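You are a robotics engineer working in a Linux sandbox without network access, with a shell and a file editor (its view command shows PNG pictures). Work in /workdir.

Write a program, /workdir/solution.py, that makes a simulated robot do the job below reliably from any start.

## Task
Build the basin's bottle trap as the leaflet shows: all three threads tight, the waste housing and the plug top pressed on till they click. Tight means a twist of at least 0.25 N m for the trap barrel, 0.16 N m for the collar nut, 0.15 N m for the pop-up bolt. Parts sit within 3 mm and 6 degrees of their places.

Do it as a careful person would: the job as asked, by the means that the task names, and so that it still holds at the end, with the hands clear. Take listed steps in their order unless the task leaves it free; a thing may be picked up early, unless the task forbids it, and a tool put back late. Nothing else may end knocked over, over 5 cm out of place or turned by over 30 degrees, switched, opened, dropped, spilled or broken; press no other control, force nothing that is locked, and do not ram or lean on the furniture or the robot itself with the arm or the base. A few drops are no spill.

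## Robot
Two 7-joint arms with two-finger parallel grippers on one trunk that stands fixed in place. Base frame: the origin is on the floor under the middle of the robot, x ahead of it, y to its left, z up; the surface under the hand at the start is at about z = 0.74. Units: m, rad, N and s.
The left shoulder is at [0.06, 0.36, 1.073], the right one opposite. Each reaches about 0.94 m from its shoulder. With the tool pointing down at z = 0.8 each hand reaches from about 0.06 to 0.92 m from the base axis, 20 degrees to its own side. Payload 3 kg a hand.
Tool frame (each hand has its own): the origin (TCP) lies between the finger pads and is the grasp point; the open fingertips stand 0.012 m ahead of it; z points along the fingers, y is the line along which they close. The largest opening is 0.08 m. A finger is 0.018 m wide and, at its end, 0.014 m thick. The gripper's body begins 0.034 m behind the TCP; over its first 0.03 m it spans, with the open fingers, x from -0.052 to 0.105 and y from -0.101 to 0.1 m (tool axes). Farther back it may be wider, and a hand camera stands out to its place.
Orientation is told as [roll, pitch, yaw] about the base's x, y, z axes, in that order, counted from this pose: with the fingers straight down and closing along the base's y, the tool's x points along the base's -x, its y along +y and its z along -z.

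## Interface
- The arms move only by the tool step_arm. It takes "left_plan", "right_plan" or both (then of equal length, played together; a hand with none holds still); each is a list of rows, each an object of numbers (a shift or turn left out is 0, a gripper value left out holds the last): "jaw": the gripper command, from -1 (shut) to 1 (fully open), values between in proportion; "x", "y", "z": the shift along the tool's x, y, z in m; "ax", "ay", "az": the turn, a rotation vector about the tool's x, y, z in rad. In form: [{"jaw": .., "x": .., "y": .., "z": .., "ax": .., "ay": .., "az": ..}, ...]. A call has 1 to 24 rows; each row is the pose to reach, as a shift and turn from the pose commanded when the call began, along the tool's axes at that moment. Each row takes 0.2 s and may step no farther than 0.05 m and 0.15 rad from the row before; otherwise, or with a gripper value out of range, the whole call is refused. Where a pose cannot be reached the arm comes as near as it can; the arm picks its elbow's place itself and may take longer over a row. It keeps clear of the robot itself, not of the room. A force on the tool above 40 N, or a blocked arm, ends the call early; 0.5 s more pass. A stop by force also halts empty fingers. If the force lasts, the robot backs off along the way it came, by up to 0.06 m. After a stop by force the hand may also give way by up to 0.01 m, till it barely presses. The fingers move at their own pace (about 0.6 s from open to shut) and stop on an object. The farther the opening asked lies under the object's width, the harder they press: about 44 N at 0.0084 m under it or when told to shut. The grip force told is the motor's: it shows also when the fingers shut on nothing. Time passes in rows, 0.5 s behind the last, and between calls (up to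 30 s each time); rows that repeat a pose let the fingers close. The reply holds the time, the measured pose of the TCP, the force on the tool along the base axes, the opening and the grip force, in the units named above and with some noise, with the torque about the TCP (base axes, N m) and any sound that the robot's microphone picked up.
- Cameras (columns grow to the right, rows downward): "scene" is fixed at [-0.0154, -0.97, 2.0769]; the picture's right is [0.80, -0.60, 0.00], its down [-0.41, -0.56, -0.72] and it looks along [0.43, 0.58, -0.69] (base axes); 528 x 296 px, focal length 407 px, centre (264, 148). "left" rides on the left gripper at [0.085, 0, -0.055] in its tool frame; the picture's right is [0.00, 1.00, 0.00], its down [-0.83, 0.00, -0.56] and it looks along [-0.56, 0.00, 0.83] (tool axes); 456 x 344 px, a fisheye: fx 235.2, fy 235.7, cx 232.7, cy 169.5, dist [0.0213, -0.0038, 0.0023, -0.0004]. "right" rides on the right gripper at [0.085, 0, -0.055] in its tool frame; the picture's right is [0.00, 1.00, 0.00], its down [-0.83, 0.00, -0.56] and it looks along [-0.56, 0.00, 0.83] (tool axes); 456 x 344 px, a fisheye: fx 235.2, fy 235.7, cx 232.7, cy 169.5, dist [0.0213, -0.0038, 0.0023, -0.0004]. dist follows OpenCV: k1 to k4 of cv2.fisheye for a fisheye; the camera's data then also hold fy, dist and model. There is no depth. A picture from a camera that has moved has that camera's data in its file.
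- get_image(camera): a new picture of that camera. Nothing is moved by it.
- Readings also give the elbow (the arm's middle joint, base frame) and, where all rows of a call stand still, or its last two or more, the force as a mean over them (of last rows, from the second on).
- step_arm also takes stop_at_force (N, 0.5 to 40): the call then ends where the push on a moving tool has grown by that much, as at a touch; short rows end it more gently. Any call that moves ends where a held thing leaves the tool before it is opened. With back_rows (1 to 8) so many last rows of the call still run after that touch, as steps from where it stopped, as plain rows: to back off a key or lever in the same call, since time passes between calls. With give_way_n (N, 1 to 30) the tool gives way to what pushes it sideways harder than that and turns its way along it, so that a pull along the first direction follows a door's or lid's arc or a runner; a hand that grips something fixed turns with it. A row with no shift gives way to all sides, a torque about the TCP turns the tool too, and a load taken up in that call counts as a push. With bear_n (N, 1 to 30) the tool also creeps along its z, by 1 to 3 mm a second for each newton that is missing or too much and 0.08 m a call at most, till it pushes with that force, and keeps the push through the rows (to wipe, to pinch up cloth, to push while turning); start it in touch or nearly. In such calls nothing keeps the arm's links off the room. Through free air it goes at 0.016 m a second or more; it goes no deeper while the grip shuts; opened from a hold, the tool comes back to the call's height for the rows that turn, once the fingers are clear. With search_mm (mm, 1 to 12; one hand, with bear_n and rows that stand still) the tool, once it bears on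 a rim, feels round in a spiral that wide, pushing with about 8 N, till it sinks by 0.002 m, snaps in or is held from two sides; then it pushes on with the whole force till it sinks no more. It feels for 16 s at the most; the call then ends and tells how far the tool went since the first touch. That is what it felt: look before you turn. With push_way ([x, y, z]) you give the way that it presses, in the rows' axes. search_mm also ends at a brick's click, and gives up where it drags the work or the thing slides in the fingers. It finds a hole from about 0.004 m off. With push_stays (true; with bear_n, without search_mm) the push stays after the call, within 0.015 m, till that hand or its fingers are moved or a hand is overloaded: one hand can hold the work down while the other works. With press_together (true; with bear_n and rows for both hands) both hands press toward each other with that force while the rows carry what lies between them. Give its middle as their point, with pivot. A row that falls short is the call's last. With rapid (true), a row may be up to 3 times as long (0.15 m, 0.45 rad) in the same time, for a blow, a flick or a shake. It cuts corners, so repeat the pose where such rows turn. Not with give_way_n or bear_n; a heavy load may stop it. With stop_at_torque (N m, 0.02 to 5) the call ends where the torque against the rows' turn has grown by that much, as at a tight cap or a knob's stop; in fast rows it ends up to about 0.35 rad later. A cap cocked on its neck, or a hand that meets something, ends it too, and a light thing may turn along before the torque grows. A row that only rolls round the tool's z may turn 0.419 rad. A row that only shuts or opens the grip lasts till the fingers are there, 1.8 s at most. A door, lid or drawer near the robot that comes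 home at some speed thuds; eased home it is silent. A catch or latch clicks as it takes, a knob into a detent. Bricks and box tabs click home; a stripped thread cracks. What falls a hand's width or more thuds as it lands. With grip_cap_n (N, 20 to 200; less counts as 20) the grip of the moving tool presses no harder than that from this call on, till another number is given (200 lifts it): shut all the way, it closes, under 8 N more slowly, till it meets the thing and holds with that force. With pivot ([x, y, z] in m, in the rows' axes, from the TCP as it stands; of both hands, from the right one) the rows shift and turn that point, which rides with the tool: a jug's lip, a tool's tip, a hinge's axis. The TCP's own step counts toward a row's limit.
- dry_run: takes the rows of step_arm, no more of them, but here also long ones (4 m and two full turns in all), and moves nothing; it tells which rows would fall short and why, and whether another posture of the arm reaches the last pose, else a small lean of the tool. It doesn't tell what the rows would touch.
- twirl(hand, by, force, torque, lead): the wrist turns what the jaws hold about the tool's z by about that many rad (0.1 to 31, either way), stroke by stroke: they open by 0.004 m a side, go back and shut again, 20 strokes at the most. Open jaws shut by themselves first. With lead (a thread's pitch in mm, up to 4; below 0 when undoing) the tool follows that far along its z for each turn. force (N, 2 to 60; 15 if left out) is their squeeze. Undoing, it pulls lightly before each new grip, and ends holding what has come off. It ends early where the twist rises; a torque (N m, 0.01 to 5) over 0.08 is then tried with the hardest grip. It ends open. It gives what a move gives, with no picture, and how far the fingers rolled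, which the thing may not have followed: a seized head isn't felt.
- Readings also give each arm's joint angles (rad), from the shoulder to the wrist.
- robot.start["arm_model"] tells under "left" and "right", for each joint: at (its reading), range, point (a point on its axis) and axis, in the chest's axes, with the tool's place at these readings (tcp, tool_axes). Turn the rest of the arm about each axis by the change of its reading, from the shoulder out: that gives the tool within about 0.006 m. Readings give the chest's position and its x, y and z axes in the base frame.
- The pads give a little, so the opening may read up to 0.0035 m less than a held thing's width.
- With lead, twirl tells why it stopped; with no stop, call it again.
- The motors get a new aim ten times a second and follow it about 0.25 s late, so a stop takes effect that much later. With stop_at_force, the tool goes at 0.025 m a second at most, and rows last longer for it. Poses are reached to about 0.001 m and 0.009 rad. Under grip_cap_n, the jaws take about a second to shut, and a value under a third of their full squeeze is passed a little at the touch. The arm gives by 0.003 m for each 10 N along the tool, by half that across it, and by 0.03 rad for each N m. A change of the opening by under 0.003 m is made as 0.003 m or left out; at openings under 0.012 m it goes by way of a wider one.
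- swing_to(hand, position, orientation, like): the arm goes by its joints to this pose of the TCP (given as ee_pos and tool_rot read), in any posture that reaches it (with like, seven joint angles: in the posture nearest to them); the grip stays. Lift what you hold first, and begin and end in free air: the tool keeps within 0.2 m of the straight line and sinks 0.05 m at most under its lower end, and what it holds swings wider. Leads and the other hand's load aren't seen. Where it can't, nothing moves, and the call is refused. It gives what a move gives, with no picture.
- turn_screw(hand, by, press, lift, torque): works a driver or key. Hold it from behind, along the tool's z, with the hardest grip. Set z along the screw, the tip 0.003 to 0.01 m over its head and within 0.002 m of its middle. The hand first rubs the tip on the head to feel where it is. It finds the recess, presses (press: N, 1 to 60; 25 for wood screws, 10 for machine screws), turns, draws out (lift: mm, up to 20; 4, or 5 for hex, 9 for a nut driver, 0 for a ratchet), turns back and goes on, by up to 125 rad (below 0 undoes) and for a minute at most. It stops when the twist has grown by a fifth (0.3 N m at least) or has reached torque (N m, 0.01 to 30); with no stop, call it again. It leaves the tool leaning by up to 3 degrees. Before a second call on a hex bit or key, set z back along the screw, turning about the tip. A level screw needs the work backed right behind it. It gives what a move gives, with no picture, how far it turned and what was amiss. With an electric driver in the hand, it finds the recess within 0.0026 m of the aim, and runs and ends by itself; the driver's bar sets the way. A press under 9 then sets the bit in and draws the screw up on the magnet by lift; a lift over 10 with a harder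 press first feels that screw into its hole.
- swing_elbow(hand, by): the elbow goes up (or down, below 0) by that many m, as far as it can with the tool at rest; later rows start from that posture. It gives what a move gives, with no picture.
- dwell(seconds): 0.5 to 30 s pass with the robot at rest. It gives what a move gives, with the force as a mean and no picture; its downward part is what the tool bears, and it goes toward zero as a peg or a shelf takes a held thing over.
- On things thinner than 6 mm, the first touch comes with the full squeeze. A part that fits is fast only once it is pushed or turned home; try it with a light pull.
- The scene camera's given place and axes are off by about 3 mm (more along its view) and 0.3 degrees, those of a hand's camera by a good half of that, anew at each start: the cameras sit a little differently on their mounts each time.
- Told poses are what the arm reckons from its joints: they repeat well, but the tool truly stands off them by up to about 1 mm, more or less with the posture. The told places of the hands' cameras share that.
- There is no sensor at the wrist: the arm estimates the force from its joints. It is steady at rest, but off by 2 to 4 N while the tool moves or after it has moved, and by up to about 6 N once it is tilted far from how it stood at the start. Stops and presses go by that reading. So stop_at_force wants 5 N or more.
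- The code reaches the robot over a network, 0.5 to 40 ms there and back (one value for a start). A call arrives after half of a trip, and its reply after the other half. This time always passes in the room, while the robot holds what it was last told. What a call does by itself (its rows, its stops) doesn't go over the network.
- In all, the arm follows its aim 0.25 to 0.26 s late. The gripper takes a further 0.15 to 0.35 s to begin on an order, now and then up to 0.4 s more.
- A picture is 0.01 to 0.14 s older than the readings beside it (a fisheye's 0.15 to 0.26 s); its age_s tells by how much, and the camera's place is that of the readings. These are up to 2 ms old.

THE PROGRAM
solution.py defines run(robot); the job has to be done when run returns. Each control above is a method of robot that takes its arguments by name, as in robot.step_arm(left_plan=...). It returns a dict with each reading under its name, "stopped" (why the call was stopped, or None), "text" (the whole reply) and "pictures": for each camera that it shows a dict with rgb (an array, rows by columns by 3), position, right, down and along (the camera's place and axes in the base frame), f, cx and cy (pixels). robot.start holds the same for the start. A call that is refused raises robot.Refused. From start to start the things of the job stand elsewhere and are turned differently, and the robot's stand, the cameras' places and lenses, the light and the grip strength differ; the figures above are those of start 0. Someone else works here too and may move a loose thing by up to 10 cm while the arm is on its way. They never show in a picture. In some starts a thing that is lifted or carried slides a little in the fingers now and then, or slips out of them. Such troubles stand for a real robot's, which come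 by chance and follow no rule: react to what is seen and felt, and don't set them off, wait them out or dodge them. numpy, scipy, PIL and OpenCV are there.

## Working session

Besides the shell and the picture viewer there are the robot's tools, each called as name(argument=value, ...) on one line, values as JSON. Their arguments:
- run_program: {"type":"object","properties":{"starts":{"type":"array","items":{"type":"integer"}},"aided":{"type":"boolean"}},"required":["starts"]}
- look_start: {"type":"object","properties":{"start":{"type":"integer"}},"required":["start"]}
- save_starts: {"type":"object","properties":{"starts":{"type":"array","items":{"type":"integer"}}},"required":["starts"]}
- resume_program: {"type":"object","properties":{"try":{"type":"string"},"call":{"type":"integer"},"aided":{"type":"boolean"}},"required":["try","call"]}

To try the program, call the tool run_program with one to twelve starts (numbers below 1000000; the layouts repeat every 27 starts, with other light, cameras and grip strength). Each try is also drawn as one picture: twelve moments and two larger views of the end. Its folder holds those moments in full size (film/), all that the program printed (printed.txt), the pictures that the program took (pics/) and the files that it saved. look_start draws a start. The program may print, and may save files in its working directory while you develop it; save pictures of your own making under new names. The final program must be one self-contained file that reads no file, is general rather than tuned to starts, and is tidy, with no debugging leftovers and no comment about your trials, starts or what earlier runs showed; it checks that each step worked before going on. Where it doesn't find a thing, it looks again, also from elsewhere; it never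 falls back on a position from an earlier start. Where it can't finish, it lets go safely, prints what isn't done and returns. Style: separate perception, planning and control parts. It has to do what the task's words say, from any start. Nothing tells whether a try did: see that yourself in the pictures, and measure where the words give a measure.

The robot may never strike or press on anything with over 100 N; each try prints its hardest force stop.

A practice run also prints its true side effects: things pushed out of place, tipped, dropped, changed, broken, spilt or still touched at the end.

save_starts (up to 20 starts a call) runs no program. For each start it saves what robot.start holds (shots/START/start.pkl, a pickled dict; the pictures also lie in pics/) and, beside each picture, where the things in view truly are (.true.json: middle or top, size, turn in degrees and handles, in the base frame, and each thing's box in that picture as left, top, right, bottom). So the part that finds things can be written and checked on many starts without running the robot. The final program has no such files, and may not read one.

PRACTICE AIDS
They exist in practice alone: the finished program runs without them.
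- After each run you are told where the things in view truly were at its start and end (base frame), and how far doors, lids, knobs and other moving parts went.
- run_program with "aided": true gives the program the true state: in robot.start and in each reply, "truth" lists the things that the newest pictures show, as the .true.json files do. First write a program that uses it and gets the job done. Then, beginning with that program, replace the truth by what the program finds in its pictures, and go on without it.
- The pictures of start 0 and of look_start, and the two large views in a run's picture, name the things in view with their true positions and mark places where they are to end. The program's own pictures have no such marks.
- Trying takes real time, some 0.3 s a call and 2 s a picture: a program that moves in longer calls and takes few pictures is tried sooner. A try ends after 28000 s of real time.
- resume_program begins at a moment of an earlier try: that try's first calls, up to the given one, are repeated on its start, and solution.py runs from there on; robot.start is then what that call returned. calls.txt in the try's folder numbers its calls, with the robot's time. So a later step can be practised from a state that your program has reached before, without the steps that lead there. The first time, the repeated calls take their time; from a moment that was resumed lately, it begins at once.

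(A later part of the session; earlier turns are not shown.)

```bash
cd /workdir; wc -l src/*.py; cat src/60_job.py
```

```text
   254 src/10_geometry.py
   216 src/20_shapes.py
   479 src/30_perception.py
   573 src/40_planning.py
   382 src/50_control.py
   635 src/60_job.py
  2539 total


# ======================================================================
# The job
# ======================================================================

# Where each hand stands to look over the table, and the region in which the board is sought.
LOOKOUTS = {"right": ((0.704, -0.06), (0.754, -0.22), (0.704, -0.38)),
            "left": ((0.704, 0.42), (0.754, 0.26), (0.704, 0.10))}
LOOKOUT_Z, LOOKOUT_PITCH = 0.941, 0.316
BOARD_REGION = (np.array([0.6, -0.25]), np.array([0.93, 0.25]))
LIKELY = 0.46


class Scout:
    """Takes the hand cameras to where they see the things, and keeps the world up to date."""

    def __init__(self, hands):
        self.hands, self.rig, self.planner, self.world = hands, hands.rig, hands.planner, hands.world
        self.inspected = set()

    def look_over_table(self, shift=0 * Z):
        views = []
        for hand, places in LOOKOUTS.items():
            for x, y in places:
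                tool = Pose([x, y, LOOKOUT_Z], pointing(np.pi, LOOKOUT_PITCH)).shifted(shift)
                for rise in (0.0, 0.05, 0.1):
                    if np.isfinite(self.planner.costs(self.world, hand, [[tool.shifted(rise * Z)]], 0.08)[0]):
                        self.hands.travel(hand, tool.shifted(rise * Z), 0.08)
                        views.append(self.rig.look(hand))
                        break
        return views

    def look_from_all_sides(self):
        """Views of the board's middle with each hand turned four ways."""
        views = []
        for hand, side in zip(HANDS, (1, -1)):
            for yaw in (1.5, 0.2, -1.1, -2.4):
                place = self.world.board(np.array([0, 0.17 * side, 0.137]))
                self.hands.travel(hand, Pose([min(place[0] - 0.03, 0.72), *place[1:]], pointing(np.pi + side * yaw)))
                views.append(self.rig.look(hand))
        return views

    def table_bounds(self):
        return self.world.board.t[:2] - BOARD_HALF - 0.1, self.world.board.t[:2] + BOARD_HALF + 0.1

    def survey(self):
        """Finds the board, corrects the cameras' mounts and finds all the parts."""
        world = self.world
        for shift in (0 * Z, 0.04 * Z - 0.06 * X):
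            views = self.look_over_table(shift)
            board = find_board(views, *BOARD_REGION)
            if board:
                break
        else:
            raise Setback("the board with the holder is not to be seen")
        world.set_board(board)
        score, base = settle("base", Pose(board.t), best_views(views, board.t, 4), world.others())
        if score > DOUBTFUL:
            world.things["base"] = upright(base).at_height(BOARD_Z)
        for name, place in zip(("seal", "gasket"), RAILS):
            self.seek(name, views, board.t[:2] + place - 0.03, board.t[:2] + place + 0.03)
        calibrate(views + self.look_from_all_sides(), world)
        for name in set(RINGS) & set(world.things):
            world.lay(name, world.things[name])
        for name in RESTS:
            if name not in world.things:
                self.seek(name, views, *self.table_bounds())
        self.inspected = set(filter(world.stands_plainly, world.loose()))

    def seek(self, name, views, low, high, least=DOUBTFUL):
        """Searches the views for a part within the bounds. Returns whether it was found."""
        score, pose = search(name, views, self.world, low, high)
        if score > least:
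            self.world.lay(name, pose)
            self.inspected.discard(name)
        return score > least

    def look_at(self, point, distance, count=2, views=(), worth=lambda tool: 0.0, **angles):
        """Views of a point from so many different sides, the given views among them."""
        options, views = self.planner.viewpoints(self.world, point, distance, **angles), list(views)

        def effort(option):
            cost, hand, tool = option
            sight = unit(point - (tool @ CAMERA).t)
            sameness = sum(max(0.8 - between(sight, unit(point - view.camera.t)), 0) for view in views)
            way, angle = self.rig.pose(hand).gap(tool)
            return cost + way + 0.15 * angle + 0.6 * (not self.hands.at_work[hand]) + 6 * sameness - worth(tool)

        for _ in range(count + 3):
            if not options or len(views) >= count:
                break
            _, hand, tool = best = min(options, key=effort)
            options = [option for option in options if option[1] != hand or option[2].gap(tool)[1] > 0.3]
            try:
                self.hands.travel(hand, tool, 0.08)
                views.append(self.rig.look(hand))
            except Setback as setback:
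                print(f"No view from there: {setback}")
        return views

    def find(self, name, last_place):
        """Finds a part that is not where it was thought to be: first round that place, then all over the table."""
        if last_place is not None:
            views = self.look_at(np.r_[last_place[:2], BOARD_Z + 0.03], 0.25, pitches=(0, 18, 34))
            if self.seek(name, views, last_place[:2] - 0.13, last_place[:2] + 0.13, LIKELY):
                return
        for shift in (0 * Z, 0.04 * Z - 0.06 * X):
            if self.seek(name, self.look_over_table(shift), *self.table_bounds()):
                return
        raise Setback(f"the {name} is not to be seen")

    def inspect(self, name):
        """Looks closely at a part that does not plainly stand on the board, or that was lost."""
        world, pose, middle = self.world, self.world.things[name], self.world.middle(name)
        if name in self.inspected:
            return
        views = self.look_at(middle, 0.16)
        score, pose = refit(name, pose, views, world) if views else (0.0, pose)
        if score < SURE and views:
            found = search(name, views, world, middle[:2] - 0.025, middle[:2] + 0.025)
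            score, pose = max((score, pose), found, key=lambda choice: choice[0])
        if score < DOUBTFUL:
            raise Setback(f"the {name} is not where it was")
        if name in HOLDS_UPSIDE_DOWN:
            flipped = refit(name, end_for_end(name, pose), views, world)
            pose = flipped[1] if flipped[0] > score else pose
        world.lay(name, pose)
        if name == "bolt":
            self.find_bolt_thread()
        self.inspected.add(name)

    def find_bolt_thread(self):
        """Tells the bolt's two ends apart by the ripple of its thread."""
        world, ripples = self.world, np.zeros((0, 2))
        for distance in (0.075, 0.085, 0.1):
            pose, middle = world.things["bolt"], world.middle("bolt")
            views = self.look_at(middle, distance, 1, pitches=(0, -10, 10), bearings=(0.0, 0.2, 0.4),
                                 worth=lambda tool: -8 * abs(unit((tool @ CAMERA).t - middle) @ pose.axis))
            for view in views:
                score, near = settle("bolt", pose, [view], world.others("bolt"), known=True)
                if score < 0.25:
                    raise Setback("the bolt is not where it was")
                ends = (near, end_for_end("bolt", squared("bolt", near)))
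                ripples = np.r_[ripples, [[thread_ripple(end, view) for end in ends]]]
            foot, head = np.nan_to_num(ripples, nan=0.0).max(axis=0, initial=0.0)
            if max(foot, head) > 2.5 * min(foot, head) > 0:
                break
        if head > foot:
            world.things["bolt"] = squared("bolt", end_for_end("bolt", world.things["bolt"]))

    def confirm(self, name, views):
        """Checks that a loose part still rests as it was seen, and takes over its finer pose."""
        before, middle = self.world.things[name], self.world.middle(name)
        score, pose = refit(name, before, views, self.world)
        if score < DOUBTFUL:
            raise Setback(f"the {name} is not where it was")
        self.world.things[name] = pose
        if np.linalg.norm(self.world.middle(name) - middle) > 0.008 or before.gap(pose)[1] > 0.25:
            raise Setback(f"the {name} rests otherwise than was thought")

    def aim_at(self, name, views, screens=()):
        """Takes over the place of a part on the trap, whose height is known. Returns whether the views show it."""
        world = self.world
        score, pose = settle(name, world.things[name], views, [*world.others(name), *screens], AT_HEIGHT, known=True)
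        if score > DOUBTFUL:
            world.things[name] = pose
        return score > DOUBTFUL

    def track(self, name, views):
        """Takes over the pose of a part on the trap, at whatever height. Returns whether the views show it."""
        score, pose = fit_on_trap(name, views, self.world) if views else (0.0, None)
        seen = score > SEEN_ON_TRAP.get(name, DOUBTFUL)
        if seen:
            heights = BOARD_Z + np.array([STEPS[name].seat, STEPS[name].rest])
            errors = np.abs(heights - pose.t[2])
            self.world.things[name] = pose.at_height(heights[errors.argmin()]) if errors.min() < 0.0015 else pose
        return seen

    def track_outlet(self, views):
        """Takes over where the barrel's outlet points."""
        score, pose = fit_on_trap("barrel", views, self.world)
        if score > DOUBTFUL:
            self.world.things["barrel"] = Pose(self.world.things["barrel"].t, upright(pose).R)

    def relocate(self, name, place):
        """Finds a part that was last at this place; if that is at the trap or not known, it may sit there."""
        world = self.world
        if place is None or world.is_at_trap(Pose(place)):
            world.things[name] = world.place_for(name, STEPS[name].rest)
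            if self.track(name, self.look_at_trap(name, 3)):
                return
        world.things.pop(name, None)
        self.find(name, place)

    def look_at_trap(self, name, count=2, views=()):
        top = self.world.place_for(name, STEPS[name].rest + SHAPES[name].height).t
        return self.look_at(top, 0.16 if name == "barrel" else 0.13, count, views)

    def sees_on_trap(self, name, views=()):
        """Whether a part sits on the trap, as seen from two sides and in doubt from four."""
        for count in (2, 4):
            views = self.look_at_trap(name, count, views)
            if self.track(name, views) and self.world.is_put_on(name):
                return True
        return False


class Job:
    """The leaflet's steps, each with its checks and its ways out of trouble."""

    def __init__(self, robot):
        self.rig, self.planner, self.world = Rig(robot), Planner(robot.start), World()
        self.hands = Hands(self.rig, self.planner, self.world)
        self.scout = Scout(self.hands)
        self.barred, self.handled, self.fastened, self.done = [], None, set(), []

    def build(self):
        self.attempt(self.scout.survey, "finding the parts")
        for name in STEPS:
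            if name == "sieve":
                self.clear_ahead()
            self.attempt(partial(self.build_up_to, name), f"fitting the {name}")

    def build_up_to(self, last):
        """Does the steps up to this part's that are not done, or that have come undone."""
        while last not in self.done:
            name = list(STEPS)[len(self.done)]
            self.install(name)
            self.done.append(name)

    def attempt(self, action, what, tries=8):
        """Does something till it works, setting things right after each setback."""
        self.barred = []
        for k in range(tries):
            try:
                if k:
                    self.recover()
                return action()
            except Setback as setback:
                print(f"While {what}: {setback}")
        raise Setback(f"gave up {what}")

    def free_hands(self):
        """Sets down what the hands carry and draws them back from what they touch."""
        rig, hands = self.rig, self.hands
        for hand in sorted(HANDS, key=lambda hand: (hands.loads[hand] is not None, -rig.pose(hand).axis[2])):
            load = hands.loads[hand]
            if load and rig.holds(hand, load.grasp.width):
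                self.raise_load(hand)
                self.set_down(hand)
            elif hands.at_work[hand]:
                width = load.grasp.opening if load else rig.width(hand)
                gripping = rig.readings[f"{hand}_finger_force"] > 8 and width > 0.002
                near = min(self.planner.hand_room(self.world, [rig.pose(hand)], width)[:2]) < 0.01
                if load or gripping or near:
                    hands.let_go(hand, min(width + 0.009 * gripping, 0.08), 0.04)

    def recover(self):
        """Frees the hands and finds the part that was being handled; after trouble at the trap, checks the trap."""
        world, name = self.world, self.handled
        places = [self.rig.pose(hand).t for hand, load in self.hands.loads.items() if load]
        place = world.middle(name) if name in world.things else places[0] if places else None
        self.free_hands()
        if name in self.fastened:
            self.check_fastened(name)
        elif name:
            world.built = [built for built in world.built if built != name]
            if self.handled:
                self.scout.relocate(name, place)
            if place is not None and world.is_at_trap(Pose(place)) and not world.is_at_trap(world.things[name]):
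                self.check_last_step()
        self.handled = None

    def check_last_step(self):
        """Takes the last step back if its part no longer sits right."""
        name = self.done[-1] if self.done else None
        if name in self.fastened:
            self.check_fastened(name)
        elif name and not self.scout.sees_on_trap(name):
            self.world.built.remove(self.done.pop())
            self.handled = name
            self.scout.relocate(name, self.world.board.t)

    def check_fastened(self, name, views=()):
        """Checks a part that is fast on the trap; if it stands off its place, the whole trap may lean."""
        if not self.scout.sees_on_trap(name, views):
            self.straighten(name)
            self.check_on_trap(name)
        self.handled = None

    def clear_ahead(self):
        """Moves away the parts that the growing trap would put out of the hands' reach."""
        world = self.world
        for name in world.loose():
            if list(STEPS).index(name) > list(STEPS).index("barrel") and world.aside(name) < 0.14:
                in_outlet_sweep = world.top(name) > BOARD_Z + 0.06 and world.aside(name) < 0.1
                if in_outlet_sweep or self.planner.will_be_blocked(world, name):
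                    try:
                        self.attempt(partial(self.move_aside, name), f"moving the {name} aside", 4)
                    except Setback as setback:
                        print(f"Left for later: {setback}")
                        self.recover()

    def install(self, name):
< truncated lines 314-350 >
...   self.scout.inspect(name)
            if is_upside_down(name, self.world.things[name]):
                self.turn_over(name)
            carry = self.planner.to_trap(self.world, name, self.barred)
            if carry and carry.cost < 7:
                self.fetch(name, carry)
                return self.put_on(carry.hand, name, carry.targets)
            self.move_aside(name)
        raise Setback(f"no hand can take the {name} to the trap")

    def pick_up(self, name, spare=()):
        """Takes a part with a grasp that serves to put it on a free spot. Returns the plan for that."""
        self.handled = name
        self.scout.inspect(name)
        carry = self.with_room(lambda world: self.planner.to_free_spot(world, name, self.barred),
                               self.world.middle(name), (name, *spare))
        self.fetch(name, carry)
        return carry

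    def move_aside(self, name, spare=()):
        carry = self.pick_up(name, spare)
        self.set_down(carry.hand, carry.targets)

    def turn_over(self, name):
        """Passes a part that rests upside down from hand to hand and puts it down upright."""
        giver = self.pick_up(name).hand
        self.check_load(giver, self.rig.look(giver))
        handover = self.planner.handover(self.world, giver, name, self.hands.loads[giver].grasp)
        if handover is None:
            raise Setback(f"the hands cannot pass the {name} between them")
        self.hands.pass_over(giver, *handover)
        self.set_down(other(giver))
        self.handled = name

    def fetch(self, name, carry):
        """Hovers over a part, checks where it is and takes it."""
        hand, grasp, views = carry.hand, carry.grasp, []
        self.handled, tool = name, self.world.things[name] @ grasp.tool
        self.barred.append((hand, tool))
        hovers = [tool.backed(HOVER + 0.05), tool.backed(HOVER).shifted(0.05 * Z)]
        costs = self.planner.costs(self.world, hand, [[hover] for hover in hovers], grasp.opening)
        for hover in ([hovers[costs.argmin()]] if np.isfinite(costs.min()) else []) + [tool.backed(HOVER)]:
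            self.hands.travel(hand, hover, grasp.opening, [name])
            views.append(self.rig.look(hand))
            self.scout.confirm(name, views)
        self.hands.take(hand, name, grasp)
        self.barred.pop()

    def check_load(self, hand, view):
        """Takes over how the hand holds its load from the view."""
        load = self.hands.loads[hand]
        score, held = fit_held(load.name, load.grasp.tool.inverse(), view)
        if score > 0.25:
            self.hands.loads[hand] = load._replace(grasp=load.grasp._replace(tool=held.inverse()))

    def best_target(self, hand, targets):
        name, grasp, _ = self.hands.loads[hand]
        costs = self.planner.put_costs(self.world, hand, name, grasp, targets, 0.003) if targets else np.array([np.inf])
        if not np.isfinite(costs.min()):
            raise Setback(f"the {name} cannot be put there as it is held")
        return targets[np.argmin(costs + [0.15 * self.rig.pose(hand).gap(t @ grasp.tool)[1] for t in targets])]

    def raise_load(self, hand):
        """Lifts a load clear of the trap if it is there."""
        name, grasp, _ = self.hands.loads[hand]
        tool = self.rig.pose(hand)
        part = tool @ grasp.tool.inverse()
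        if self.world.is_at_trap(part):
            self.rig.move(hand, tool.shifted(max(self.world.trap_top() + OVER_TRAP - part.t[2], 0) * Z), 0.01)

    def set_down(self, hand, targets=None):
        """Puts a hand's load on a free spot of the board."""
        rig, hands, world = self.rig, self.hands, self.world
        name, _, rested = hands.loads[hand]
        self.check_load(hand, rig.look(hand))
        targets = targets or self.planner.spots_for(world, hand, name, hands.loads[hand].grasp, rested)
        target = self.best_target(hand, targets)
        hands.travel(hand, (target @ hands.loads[hand].grasp.tool).shifted(0.03 * Z))
        self.check_load(hand, rig.look(hand))
        grasp = hands.loads[hand].grasp
        rig.feel(hand, (target @ grasp.tool).shifted(-0.006 * Z), 0.003)
        world.things[name] = squared(name, rig.pose(hand) @ grasp.tool.inverse())
        hands.let_go(hand, release_opening(grasp))
        score, pose = refit(name, world.things[name], [rig.look(hand)], world)
        if score < DOUBTFUL:
            raise Setback(f"the {name} did not stay where it was put")
        world.lay(name, pose)
        self.handled = None

    def put_on(self, hand, name, targets):
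        """Holds a part over the trap, looks at both from two sides, lowers it and lets go."""
        rig, hands, world, step = self.rig, self.hands, self.world, STEPS[name]
        self.check_load(hand, rig.look(hand))
        target = self.best_target(hand, targets)
        over = target.at_height(world.trap_top() + OVER_TRAP)
        grasp = hands.loads[hand].grasp
        sides = [pose @ grasp.tool for pose in spun(over, (0.8, -0.8, 0.45, -0.45))]
        costs = self.planner.costs(world, hand, [[side] for side in sides], grasp.width)
        costs += [0.2 * rig.pose(hand).gap(side)[1] + (k > 1) for k, side in enumerate(sides)]
        views = []
        for hover in ([sides[costs.argmin()]] if costs.min() < 3 else []) + [over @ grasp.tool]:
            hands.travel(hand, hover, near=world.built)
            views.append(rig.look(hand))
        self.check_load(hand, views[-1])
        grasp = hands.loads[hand].grasp
        self.scout.aim_at(step.taker, views, [(name, view.tool @ grasp.tool.inverse()) for view in views])
        height = stop_height(name, grasp.tool.inverse())
        target = Pose(world.place_for(name, height).t, target.R)
        longer = self.gauge_bolt(hand, target) if name == "bolt" else 0.0
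        hands.lower(hand, (target @ grasp.tool).shifted(longer * Z), max(step.entry - height, 0.002), step.slack)
        world.things[name] = target
        hands.let_go(hand, release_opening(grasp))
        self.check_on_trap(name, [rig.look(hand)])

    def gauge_bolt(self, hand, target):
        """Sets the held bolt's tip on the flange's rim. Returns how much lower than was thought it hangs."""
        rig, grasp = self.rig, self.hands.loads[hand].grasp
        over, rim = rig.pose(hand), BOARD_Z + STEPS["flange"].seat + SHAPES["flange"].height
        tool = target.at_height(rim) @ grasp.tool
        longer = self.hands.sink(hand, tool.shifted(0.0225 * tool.R[:, 1] * (1, 1, 0)), 0.008, 0.007)
        rig.move(hand, rig.pose(hand).at_height(over.t[2]), 0.01)
        rig.move(hand, tool.at_height(over.t[2]), 0.01)
        return longer if abs(longer) < 0.006 else 0.0

    def check_on_trap(self, name, views=()):
        if not self.scout.sees_on_trap(name, views):
            raise Setback(f"the {name} does not sit right on the trap")
        self.handled = None

    # Pressing

    def press_on(self, name, force, tried):
        """Presses on a part with the fingertips, across the ways that were tried."""
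        options = self.planner.press_poses(self.world, name, tried)
        if not options:
            raise Setback(f"no hand can press on the {name}")
        _, hand, tool = min(options, key=lambda o: o[0] + self.rig.pose(o[1]).gap(o[2]) @ np.array([2.0, 0.2]))
        tried.append(tool)
        self.handled, before = name, self.world.things[name].t
        self.hands.travel(hand, tool.shifted(HOVER * Z), PRESS_OPENINGS[name], self.world.built)
        self.scout.aim_at(name, [self.rig.look(hand)])
        if self.hands.press(hand, tool.shifted(self.world.things[name].t - before), force, name in CLICKS):
            self.fastened.add(name)
        self.check_on_trap(name, [self.rig.look(hand)])

    def seat_ring(self, name):
        tried = []
        while self.world.proud(name) > 0.0018 or self.world.things[name].tilt > 0.07:
            if len(tried) == 3:
                raise Setback(f"the {name} does not go down to its seat")
            self.press_on(name, 8 + 5 * len(tried), tried)

    def click_home(self, name):
        tried = []
        while name not in self.fastened:
            if len(tried) == 2:
                raise Setback(f"the {name} does not click")
            self.press_on(name, 34 + 3 * len(tried), tried)

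    # Screwing

    def hover_for(self, name, sweep, alone=True):
        """Brings a hand over a part on the trap, ready to turn it. Returns as much of the sweep as it reaches."""
        self.handled, hands = name, self.hands
        hover = hands.stroke_start(name, sweep).shifted(HOVER * Z)
        hands.travel(sweep.hand, hover, HOLDS[name][0] + 0.012, self.world.built, alone)
        self.scout.aim_at(name, [self.rig.look(sweep.hand)])
        for angle in np.arange(sweep.angle, 0.3, -0.4):
            tool, axis = hands.stroke_start(name, sweep), self.world.things[name].t
            if self.rig.reaches(sweep.hand, [tool.turned(-a * Z, axis) for a in np.linspace(0, angle + 0.15, 16)]):
                return sweep._replace(angle=angle)
        raise Setback(f"the {sweep.hand} hand cannot turn the {name}")

    def reach_round(self, name):
        """Brings the hand that suits best down round a part on the trap. Returns its sweep."""
        sweeps = [sweep for sweep in (self.planner.sweep(self.world, hand, name) for hand in HANDS) if sweep]
        if not sweeps:
            raise Setback(f"no hand can turn the {name}")
        sweep = self.hover_for(name, min(sweeps, key=lambda s: s.cost + 0.5 * (not self.hands.at_work[s.hand])))
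        self.hands.come_round(name, sweep)
        return sweep

    def turn_part(self, name, angle):
        """Turns a threaded part clockwise, then looks how high it stands and where the outlet points."""
        rig, world, sweep = self.rig, self.world, self.reach_round(name)
        self.hands.wind(name, sweep, angle)
        self.hands.rise_from(name, sweep.hand)
        views = self.scout.look_at(world.things["barrel"].t + 0.09 * Z, 0.18, 3, [rig.look(sweep.hand)], pitches=(0, 18))
        if name != "barrel":
            self.scout.track_outlet(views)
        self.check_on_trap(name, views)
        if world.proud(name) < STEPS[name].rest - STEPS[name].seat - 0.003:
            self.fastened.add(name)

    def run_down(self, name):
        """Turns a part down its thread till it stands on its seat."""
        for _ in range(3):
            if self.world.proud(name) < 0.0017:
                return
            self.turn_part(name, 2 * np.pi * (self.world.proud(name) / THREADS[name].pitch + 0.3))
        raise Setback(f"the {name} does not go down its thread")

    def tighten(self, name):
        """Turns the outlet to where it suits, holds the trap with one hand and twists the part with the other."""
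        world, planner, thread = self.world, self.planner, THREADS[name]
        for _ in range(3):
            angle = self.with_room(lambda world: planner.outlet_turn(world, name), world.board.t)
            if angle == 0:
                break
            self.turn_part(name, angle)
        counter = self.with_room(lambda world: planner.counter(world, name), world.board.t)
        side = upright(world.things[thread.counter]) @ counter.grasp.tool
        self.hands.travel(counter.hand, side.backed(SIDE_HOVER).shifted(counter.lift * Z), counter.grasp.opening,
                          world.built)
        sweep = self.hover_for(name, counter.sweep, alone=False)
        self.hands.come_round(name, sweep)
        try:
            self.lift_trap(name, sweep.hand, counter.lift)
            self.hold_trap(name, counter)
            twist = self.hands.twist(name, sweep)
        finally:
            self.release_trap(name, sweep.hand, counter)
        if twist < TWIST_MARGIN * thread.twist:
            raise Setback(f"the {name} took a twist of only {twist:.2f} N m")
        print(f"The {name} is tight with a twist of {twist:.2f} N m")
        self.fastened.add(name)
        self.check_fastened(name, [self.rig.look(sweep.hand)])

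    def straighten(self, name):
        """Sets the trap upright by its topmost part if it has stuck leaning in the holder."""
        rig, world, foot = self.rig, self.world, self.world.board.t
        world.change_trap(lambda pose: upright(pose).shifted((foot - pose.t) * (1, 1, 0)))
        lean = fit_lean(self.scout.look_at_trap(name, 3), world)
        if np.linalg.norm(lean) < 0.03:
            return
        standing = dict(world.things)
        world.change_trap(lambda pose: pose.turned(lean, foot))
        try:
            hand = self.reach_round(name).hand
            rig.grip(hand, HOLDS[name][0])
            rig.feel(hand, rig.pose(hand).shifted(standing[name].t - world.things[name].t), 0.003, 2 * TOUCH)
            rig.push(hand, 0.006)
            rig.push(hand, -0.006)
            self.hands.rise_from(name, hand)
        finally:
            world.things.update(standing)

    def lift_trap(self, name, hand, lift):
        """Lifts the trap out of the holder by this part, where the other hand has to hold the base."""
        if lift:
            self.rig.grip(hand, HOLDS[name][0])
            self.world.change_trap(lambda pose: pose.shifted(lift * Z))
            self.rig.move(hand, self.rig.pose(hand).shifted(lift * Z), 0.012)

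    def hold_trap(self, name, counter):
        """Grips the trap from the side."""
        world, held = self.world, THREADS[name].counter
        self.scout.aim_at(held, [self.rig.look(counter.hand)])
        tool = upright(world.things[held]) @ counter.grasp.tool
        self.hands.close_in(counter.hand, tool, counter.grasp)

    def release_trap(self, name, hand, counter):
        """Takes the side hand away, sets the trap back into the holder if it was lifted, and lets go of it."""
        rig, hands, world = self.rig, self.hands, self.world
        if rig.pose(counter.hand).axis[2] > -0.5:
            hands.let_go(counter.hand, counter.grasp.opening, SIDE_HOVER)
        lift = world.things["base"].t[2] - BOARD_Z
        if lift > 0.02:
            world.change_trap(lambda pose: pose.shifted(-lift * Z))
            if rig.holds(hand, HOLDS[name][0]):
                rig.grip(hand, HOLDS[name][0])
                hands.lower(hand, rig.pose(hand).shifted(-lift * Z), STEPS["base"].entry, STEPS["base"].slack)
        hands.rise_from(name, hand)

    def finish(self):
        """Frees the hands, takes them off the board and tells what is left undone."""
        for _ in range(3):
            try:
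                self.free_hands()
                self.hands.park_both()
                break
            except Setback as setback:
                print(f"While clearing the hands: {setback}")
        left = [name for name in STEPS if name not in self.done]
        print(f"Not done: {', '.join(left)}" if left else "The trap is built")


def run(robot):
    job = Job(robot)
    try:
        job.build()
    except Exception as trouble:
        print(f"Stopping: {trouble}")
    job.finish()
```

```bash
cd /workdir; sed -n 310,353p src/60_job.py; cat src/50_control.py
```

```text
            for stray in world.loose():
                if stray != name and world.is_at_trap(world.things[stray]):
                    self.move_aside(stray)
            if not (world.is_put_on(name) or world.is_at_trap(world.things[name]) and self.scout.sees_on_trap(name)):
                self.bring(name)
            world.built.append(name)
        if name in THREADS:
            self.run_down(name)
            self.tighten(name)
        elif name in CLICKS:
            self.click_home(name)
        elif name in RINGS:
            self.seat_ring(name)

    # Carrying

    def with_room(self, plan, point, spare=()):
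        """The plan for the world as it is; if there is none, a loose part near the point is first moved aside."""
        world, result = self.world, plan(self.world)
        neighbours = [name for name in world.loose() if name not in spare]
        for name in sorted(neighbours, key=lambda name: np.linalg.norm(world.middle(name) - point))[:3]:
            if result is None and plan(world.changed(**{name: None})) is not None:
                self.move_aside(name, spare)
                result = plan(world)
        if result is None:
            raise Setback("no hand has room there")
        return result

    def bring(self, name):
        """Takes a part to the trap, by way of a free spot if no grasp serves both where it is and there."""
        for _ in range(3):
            self.handled = name
            self.scout.inspect(name)
            if is_upside_down(name, self.world.things[name]):
                self.turn_over(name)
            carry = self.planner.to_trap(self.world, name, self.barred)
            if carry and carry.cost < 7:
                self.fetch(name, carry)
                return self.put_on(carry.hand, name, carry.targets)
            self.move_aside(name)
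        raise Setback(f"no hand can take the {name} to the trap")

    def pick_up(self, name, spare=()):
        """Takes a part with a grasp that serves to put it on a free spot. Returns the plan for that."""


# ======================================================================
# Control
# ======================================================================

ROWS, ROW_SHIFT, ROW_TURN, ROW_ROLL = 24, 0.04, 0.13, 0.4
TWIST_STEP, TWIST_MARGIN, GIVE = 0.14, 1.3, 0.03
TOUCH, FIRM_SQUEEZE, RING_SQUEEZE = 7.0, 200, 20
PARKED = {"left": Pose([0.52, 0.45, 1.0], DOWN), "right": Pose([0.52, -0.45, 1.0], DOWN)}


class Setback(Exception):
    """A move or a check went wrong; the step starts anew from what is then seen."""


def rows_through(poses):
    """Each pose as a shift and a turn; a turn grows past half a circle where the poses go on that way."""
    rows, last = [], np.zeros(3)
    for pose in poses:
        vector = turn_of(pose.R)
        last = min(vector, vector - 2 * np.pi * unit(vector), key=lambda choice: np.linalg.norm(choice - last))
        rows.append(np.r_[pose.t, last])
    return np.array(rows)


def plan_of(rows):
    return [dict(zip(("x", "y", "z", "ax", "ay", "az"), map(float, row))) for row in rows]


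def paced(path, step):
    """Poses one row apart along a path, gathering speed at its start and losing it toward its end."""
    gaps = np.array([a.gap(b) for a, b in pairwise(path)])
    marks = np.r_[0, np.cumsum((gaps / (step, ROW_TURN)).max(axis=1) + 1e-9)]
    speeds = np.zeros(0)
    while speeds.sum() < marks[-1]:
        k = np.arange(len(speeds) + 1)
        speeds = np.minimum(np.minimum(0.4 * (k + 1), 0.15 * (k[::-1] + 1) ** 1.4 + 0.0015 / step), 1)
    places = np.interp(np.cumsum(speeds) / speeds.sum() * marks[-1], marks, np.arange(len(path)))
    firsts = np.minimum(places.astype(int), len(path) - 2)
    return [path[i].toward(path[i + 1], place - i) for i, place in zip(firsts, places)]


class Rig:
    """The robot's controls and readings, in terms of poses."""

    def __init__(self, robot):
        self.robot, self.readings, self.clicks = robot, dict(robot.start), 0
        self.mounts = {hand: Pose() for hand in HANDS}

    def call(self, control, **arguments):
        try:
            reply = getattr(self.robot, control)(**arguments)
        except self.robot.Refused as refusal:
            raise Setback(f"{control} was refused: {refusal}") from refusal
        self.readings.update(reply)
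        self.clicks += "heard" in reply["text"] and any(word in reply["text"] for word in ("snap", "click"))
        return reply

    def pose(self, hand):
        R = Rotation.from_euler("xyz", self.readings[f"{hand}_tool_rot"]).as_matrix() @ DOWN
        return Pose(self.readings[f"{hand}_ee_pos"], R)

    def width(self, hand):
        return self.readings[f"{hand}_width"]

    def force(self, hand):
        return np.array(self.readings[f"{hand}_contact_force"])

    def strains(self, hand, axis):
        """Three measures of the twist with which a hand turns a thing clockwise against the other hand.

        They are the torque on the one, the moment on the other about the thing's axis, and how far that one gives.
        """
        side = other(hand)
        torques = {each: self.readings[f"{each}_wrist_torque"][2] for each in HANDS}
        moment = torques[side] + np.cross(self.pose(side).t - axis, self.force(side))[2]
        return np.array([torques[hand], -moment, -azimuth(self.pose(side).axis) / GIVE])

    def look(self, hand):
        time.sleep(0.3)
        picture = self.call("get_image", camera=hand)["pictures"][hand]
        return View(picture, hand, self.pose(hand), self.width(hand), self.mounts)

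    def step(self, hand, rows, stop_at_force=None):
        """Plays rows from the pose last commanded. Returns whether the touch that was asked for ended them."""
        guard = {"stop_at_force": stop_at_force} if stop_at_force else {}
        stopped = self.call("step_arm", **{f"{hand}_plan": plan_of(rows)}, **guard)["stopped"]
        if stopped and not (stop_at_force and "as was asked" in stopped):
            raise Setback(stopped)
        return bool(stopped)

    def follow(self, hand, poses, stop_at_force=None):
        """Takes the tool through poses one row apart. Returns whether a touch ended the way."""
        while poses:
            back = self.pose(hand).inverse()
            rows = rows_through([back @ pose for pose in poses[:ROWS]])
            leaps = np.linalg.norm(np.diff(rows[:, 3:], axis=0), axis=1) > 0.148
            count = leaps.argmax() + 1 if leaps.any() else len(rows)
            if self.step(hand, rows[:count], stop_at_force):
                return True
            distance, angle = self.pose(hand).gap(poses[count - 1])
            if distance > 0.007 or angle > 0.05:
                raise Setback(f"the {hand} arm fell short of its aim")
            poses = poses[count:]
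        return False

    def move(self, hand, goal, step=ROW_SHIFT / 2, stop_at_force=None):
        return self.follow(hand, paced([self.pose(hand), goal], step), stop_at_force)

    def trim(self, hand, goal):
        """Corrects what a move has left over, as long as that helps."""
        before = np.inf
        for _ in range(3):
            error = max(np.array(self.pose(hand).gap(goal)) / (0.0005, 0.007))
            if error < 1 or error > 0.8 * before:
                return
            self.move(hand, goal)
            before = error

    def feel(self, hand, goal, step=0.004, force=TOUCH):
        """Moves slowly toward the goal till something stops the hand twice. Returns how far short it stands."""
        short = np.inf
        for _ in range(5):
            touched = self.move(hand, goal, step, force)
            before, short = short, self.pose(hand).gap(goal)[0]
            if not touched or short > before - 0.001:
                break
        return short

    def reaches(self, hand, poses):
        """Whether the arm can follow these poses from where it stands."""
        back = self.pose(hand).inverse()
        picks = np.unique(np.linspace(0, len(poses) - 1, ROWS).round().astype(int))
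        rows = rows_through([back @ poses[i] for i in picks])
        return "fall short" not in self.call("dry_run", **{f"{hand}_plan": plan_of(rows)})["text"]

    def push(self, hand, depth):
        """Lowers the hand's aim, whatever holds the hand back."""
        down = -self.pose(hand).R[2]
        self.step(hand, [np.r_[down * depth * share, 0, 0, 0] for share in (0.5, 1, 1)])

    def swivel(self, hand, angle, sink=0.0):
        """Turns the hand's aim clockwise about the vertical through its pads, and lowers it on the way."""
        down = -self.pose(hand).R[2]
        axis, stride = (Z, ROW_ROLL) if down[2] > 0.9995 else (down, ROW_TURN)
        calls = int(abs(angle) / stride / (ROWS - 3)) + 1
        count = int(abs(angle) / stride / calls + 0.7) + 1
        shares = np.cumsum([0.5] + [1] * (count - 1) + [0.5]) / count / calls
        rows = [np.r_[axis * sink * s + PAD_CENTRE * (Z - turn(axis * angle * s) @ Z), axis * angle * s] for s in shares]
        for _ in range(calls):
            self.step(hand, rows)

    def set_jaws(self, hand, opening, squeeze=None):
        cap = {"grip_cap_n": squeeze} if squeeze else {}
        self.call("step_arm", **{f"{hand}_plan": [{"jaw": float(np.clip(opening / 0.04 - 1, -1, 1))}]}, **cap)

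    def grip(self, hand, width, squeeze=FIRM_SQUEEZE):
        """Shuts the fingers and checks that they hold something of this width."""
        for _ in range(2):
            self.set_jaws(hand, 0.0, squeeze)
            if self.width(hand) < width + 0.002:
                break
        if not self.holds(hand, width):
            raise Setback(f"the {hand} hand has shut to {self.width(hand):.4f} m, not to {width:.4f} m")

    def holds(self, hand, width):
        return max(width - 0.0045, 0.0018) < self.width(hand) < width + 0.003

    def swing(self, hand, goal, joints):
        angles = Rotation.from_matrix(goal.R @ DOWN).as_euler("xyz")
        self.call("swing_to", hand=hand, position=goal.t.tolist(), orientation=angles.tolist(), like=joints.tolist())


# What a hand has taken: the part, how the hand holds it now, and how it rested before.
Load = namedtuple("Load", "name grasp rested")
# Places round the aim at which a part is tried when it lands on a rim.
TRIALS = [np.zeros(3)] + [radius * heading(k * np.pi / 3 + twist)
                          for radius, twist in ((0.0013, 0), (0.0026, np.pi / 6)) for k in (0, 3, 1, 4, 2, 5)]


class Hands:
    """Moves of the hands among the things: travelling, taking, putting, pressing and turning."""

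    def __init__(self, rig, planner, world):
        self.rig, self.planner, self.world = rig, planner, world
        self.loads, self.at_work = dict.fromkeys(HANDS), dict.fromkeys(HANDS, True)

    def travel(self, hand, goal, opening=None, near=(), alone=True):
        """Takes a hand through the air to a pose; unless told otherwise, the other hand first leaves the board."""
        rig, load = self.rig, self.loads[hand]
        if alone and self.at_work[other(hand)] and not self._leave(other(hand)):
            self.park_both()
        if opening is not None and abs(rig.width(hand) - opening) > 0.002:
            rig.set_jaws(hand, opening)
        if not self._take_route(hand, goal, near):
            if not self.at_work[hand]:
                raise Setback(f"the {hand} hand has no free way")
            self.park(hand)
            self.travel(hand, goal, opening, near, alone)
        self.at_work[hand] = True
        if load and not rig.holds(hand, load.grasp.width):
            raise Setback(f"the {load.name} is no longer held")

    def _take_route(self, hand, goal, near):
        rig, load, world = self.rig, self.loads[hand], self.world
        skin = load.grasp.tool.local(SHAPES[load.name].skin[::3]) if load else None
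        beside = (rig.pose(other(hand)), rig.width(other(hand)))
        routes = self.planner.routes(world, hand, rig.pose(hand), goal, rig.width(hand), skin, near, beside)
        for legs in islice(routes, 10):
            starts = [rig.pose(hand)] + [leg[-1] for leg in legs]
            poses = [pose for start, leg in zip(starts, legs) for pose in paced([start, *leg], ROW_SHIFT)]
            if rig.reaches(hand, poses):
                rig.follow(hand, poses)
                return True
        return False

    def park(self, hand):
        if not self._leave(hand):
            raise Setback(f"the {hand} hand has no free way off the board")

    def park_both(self):
        """Takes both hands off the board; one may have to wait for the other."""
        for hand in [hand for hand in HANDS if not self._leave(hand)]:
            self.park(hand)

    def _leave(self, hand):
        """Takes a hand off the board and brings its arm back to an easy posture. Returns whether it had a way."""
        rig, goal = self.rig, PARKED[hand]
        if not self._take_route(hand, goal, ()):
            pose = rig.pose(hand)
            inward = 0.06 * unit((self.planner.arms[hand].shoulder - pose.t) * (1, 1, 0))
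            ways = [pose.shifted(shift).at_height(max(pose.t[2], z))
                    for z in (1.08, 1.03) for shift in (2 * inward, inward, 0 * Z)]
            if not any(self._take_route(hand, way, ()) for way in ways):
                return False
        easy = self.planner.arms[hand].solve([goal])[2][0]
        if np.abs(rig.readings[f"{hand}_joint angles"] - easy).max() > 0.25:
            rig.swing(hand, goal, easy)
        self.at_work[hand] = False
        return True

    def close_in(self, hand, tool, grasp, squeeze=FIRM_SQUEEZE):
        """Brings the open fingers from a hover round a part, and shuts them."""
        rig = self.rig
        rig.move(hand, tool.backed(0.035), 0.01)
        rig.trim(hand, tool.backed(0.035))
        if rig.feel(hand, tool) > 0.0025:
            raise Setback("something is in the fingers' way")
        rig.trim(hand, tool)
        rig.grip(hand, grasp.width, squeeze)

    def take(self, hand, name, grasp):
        """Grips a part from a hover over it and lifts it a little."""
        tool = self.world.things[name] @ grasp.tool
        self.close_in(hand, tool, grasp, RING_SQUEEZE if name in RINGS else FIRM_SQUEEZE)
        self.loads[hand] = Load(name, grasp, self.world.things.pop(name))
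        self.rig.move(hand, tool.shifted(0.03 * Z), 0.01)

    def let_go(self, hand, opening, back=HOVER):
        """Opens the fingers and draws them back along themselves."""
        self.rig.set_jaws(hand, opening)
        self.loads[hand] = None
        self.rig.move(hand, self.rig.pose(hand).backed(back), 0.012)

    def lower(self, hand, tool, entry, slack):
        """Lowers what a hand holds to where the tool has this pose; entry is how far above that it may meet a rim.

        Where it stops more than the slack too high, it is raised and tried a little aside.
        If it comes nearly down at best, it is left there for the cameras to judge.
        """
        stops = []
        for offset in TRIALS:
            stops.append(self.sink(hand, tool.shifted(offset), entry + 0.003, OVERSHOOT))
            if stops[-1] < slack:
                return
        if min(stops) > 0.008:
            raise Setback("the part does not go down to its place")
        self.sink(hand, tool.shifted(TRIALS[np.argmin(stops)]), entry + 0.003, OVERSHOOT)

    def sink(self, hand, tool, above, below):
        """Feels down from above a pose to below it. Returns how far over the pose the hand is stopped."""
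        rig, start = self.rig, tool.shifted(above * Z)
        if rig.pose(hand).t[2] < start.t[2] - 0.001:
            rig.move(hand, rig.pose(hand).at_height(start.t[2]), 0.01)
        if rig.feel(hand, start) > 0.003:
            raise Setback("something is in the part's way")
        rig.trim(hand, start)
        rig.feel(hand, tool.shifted(-below * Z), 0.003)
        return rig.pose(hand).t[2] - tool.t[2]

    def pass_over(self, giver, part, grasp):
        """Holds a load out in this pose, takes it with the other hand and draws the first one back."""
        rig, taker, (name, given, _) = self.rig, other(giver), self.loads[giver]
        self.travel(giver, part @ given.tool)
        rig.trim(giver, part @ given.tool)
        tool = part @ grasp.tool
        self.travel(taker, tool.backed(SIDE_HOVER), grasp.opening, alone=False)
        try:
            self.close_in(taker, tool, grasp)
        except Setback:
            self.let_go(taker, grasp.opening, SIDE_HOVER)
            raise
        self.loads[taker] = Load(name, grasp, Pose())
        self.let_go(giver, release_opening(given), SIDE_HOVER)

    def press(self, hand, tool, force, till_click=False):
        """Presses with the fingertips on what lies at the tool's pose. Returns whether it clicked."""
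        rig, clicks, pushed = self.rig, self.rig.clicks, 0.0
        rig.move(hand, tool.shifted(0.008 * Z), 0.01)
        rig.trim(hand, tool.shifted(0.008 * Z))
        unloaded = rig.force(hand)[2]
        rig.feel(hand, tool.shifted(-0.012 * Z), 0.003)
        try:
            while rig.force(hand)[2] - unloaded < force and pushed < 0.04 and not (till_click and rig.clicks > clicks):
                rig.push(hand, 0.0025)
                pushed += 0.0025
        finally:
            rig.push(hand, -pushed - 0.002)
            rig.move(hand, tool.shifted(HOVER * Z), 0.012)
        return rig.clicks > clicks

    def stroke_start(self, name, sweep):
        return Pose(self.world.things[name].t) @ sweep.first

    def come_round(self, name, sweep):
        """Brings the open fingers from a hover down round a part, ready for a stroke."""
        tool = self.stroke_start(name, sweep)
        self.rig.trim(sweep.hand, tool.shifted(HOVER * Z))
        if self.rig.feel(sweep.hand, tool) > 0.003:
            raise Setback("something is in the fingers' way")
        self.rig.trim(sweep.hand, tool)

    def rise_from(self, name, hand):
        """Opens the fingers round a part on the trap and lifts them off."""
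        self.rig.set_jaws(hand, HOLDS[name][0] + 0.012)
        self.rig.move(hand, self.rig.pose(hand).shifted(HOVER * Z), 0.012)

    def swing_back(self, name, sweep, angle):
        """Opens the fingers after a stroke and turns them back to its start."""
        self.rig.set_jaws(sweep.hand, HOLDS[name][0] + 0.012)
        self.rig.swivel(sweep.hand, -angle, -0.001)
        self.rig.trim(sweep.hand, self.stroke_start(name, sweep))

    def wind(self, name, sweep, angle):
        """Turns a threaded part clockwise, stroke by stroke, and leans on it so that the thread bites."""
        rig, hand, thread, lean = self.rig, sweep.hand, THREADS[name], 0.006
        strokes = int(np.ceil(angle / sweep.angle))
        for stroke in range(strokes):
            if stroke:
                self.swing_back(name, sweep, angle / strokes)
            lead = np.clip(self.world.proud(name), 0, thread.pitch * angle / strokes / (2 * np.pi))
            rig.grip(hand, HOLDS[name][0], 30)
            rig.push(hand, lean)
            height = rig.pose(hand).t[2]
            rig.swivel(hand, angle / strokes, lead)
            sunk = np.clip(height - rig.pose(hand).t[2] + 0.0003, 0, lead)
            rig.push(hand, sunk - lead - lean)
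            self.world.things[name] = self.world.things[name].shifted(-sunk * Z)

    def twist(self, name, sweep):
        """Twists a part against the other hand till the twist has thrice been high. Returns how high it was.

        The squeeze is so light that the fingers slip before the thread is overloaded; it grows if they slip too soon.
        """
        rig, hand, thread, axis = self.rig, sweep.hand, THREADS[name], self.world.things[name].t
        steps, squeeze = max(int(min(sweep.angle, 1.8) / TWIST_STEP), 1), thread.squeeze
        rig.call("dwell", seconds=0.5)
        unloaded, twists, level = rig.strains(hand, axis), [0.0, 0.0], 0.0
        for stroke in range(int(12 / (steps * TWIST_STEP)) + 1):
            if stroke:
                self.swing_back(name, sweep, steps * TWIST_STEP)
            rig.grip(hand, HOLDS[name][0], squeeze)
            for _ in range(steps):
                rig.swivel(hand, TWIST_STEP)
                twists.append(np.median(rig.strains(hand, axis) - unloaded))
                level = sorted(twists[-8:])[-3]
                if level > TWIST_MARGIN * thread.twist:
                    return level
            if level > 0.7 * thread.twist:
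                squeeze = min(1.25 * squeeze, FIRM_SQUEEZE)
        return level
```

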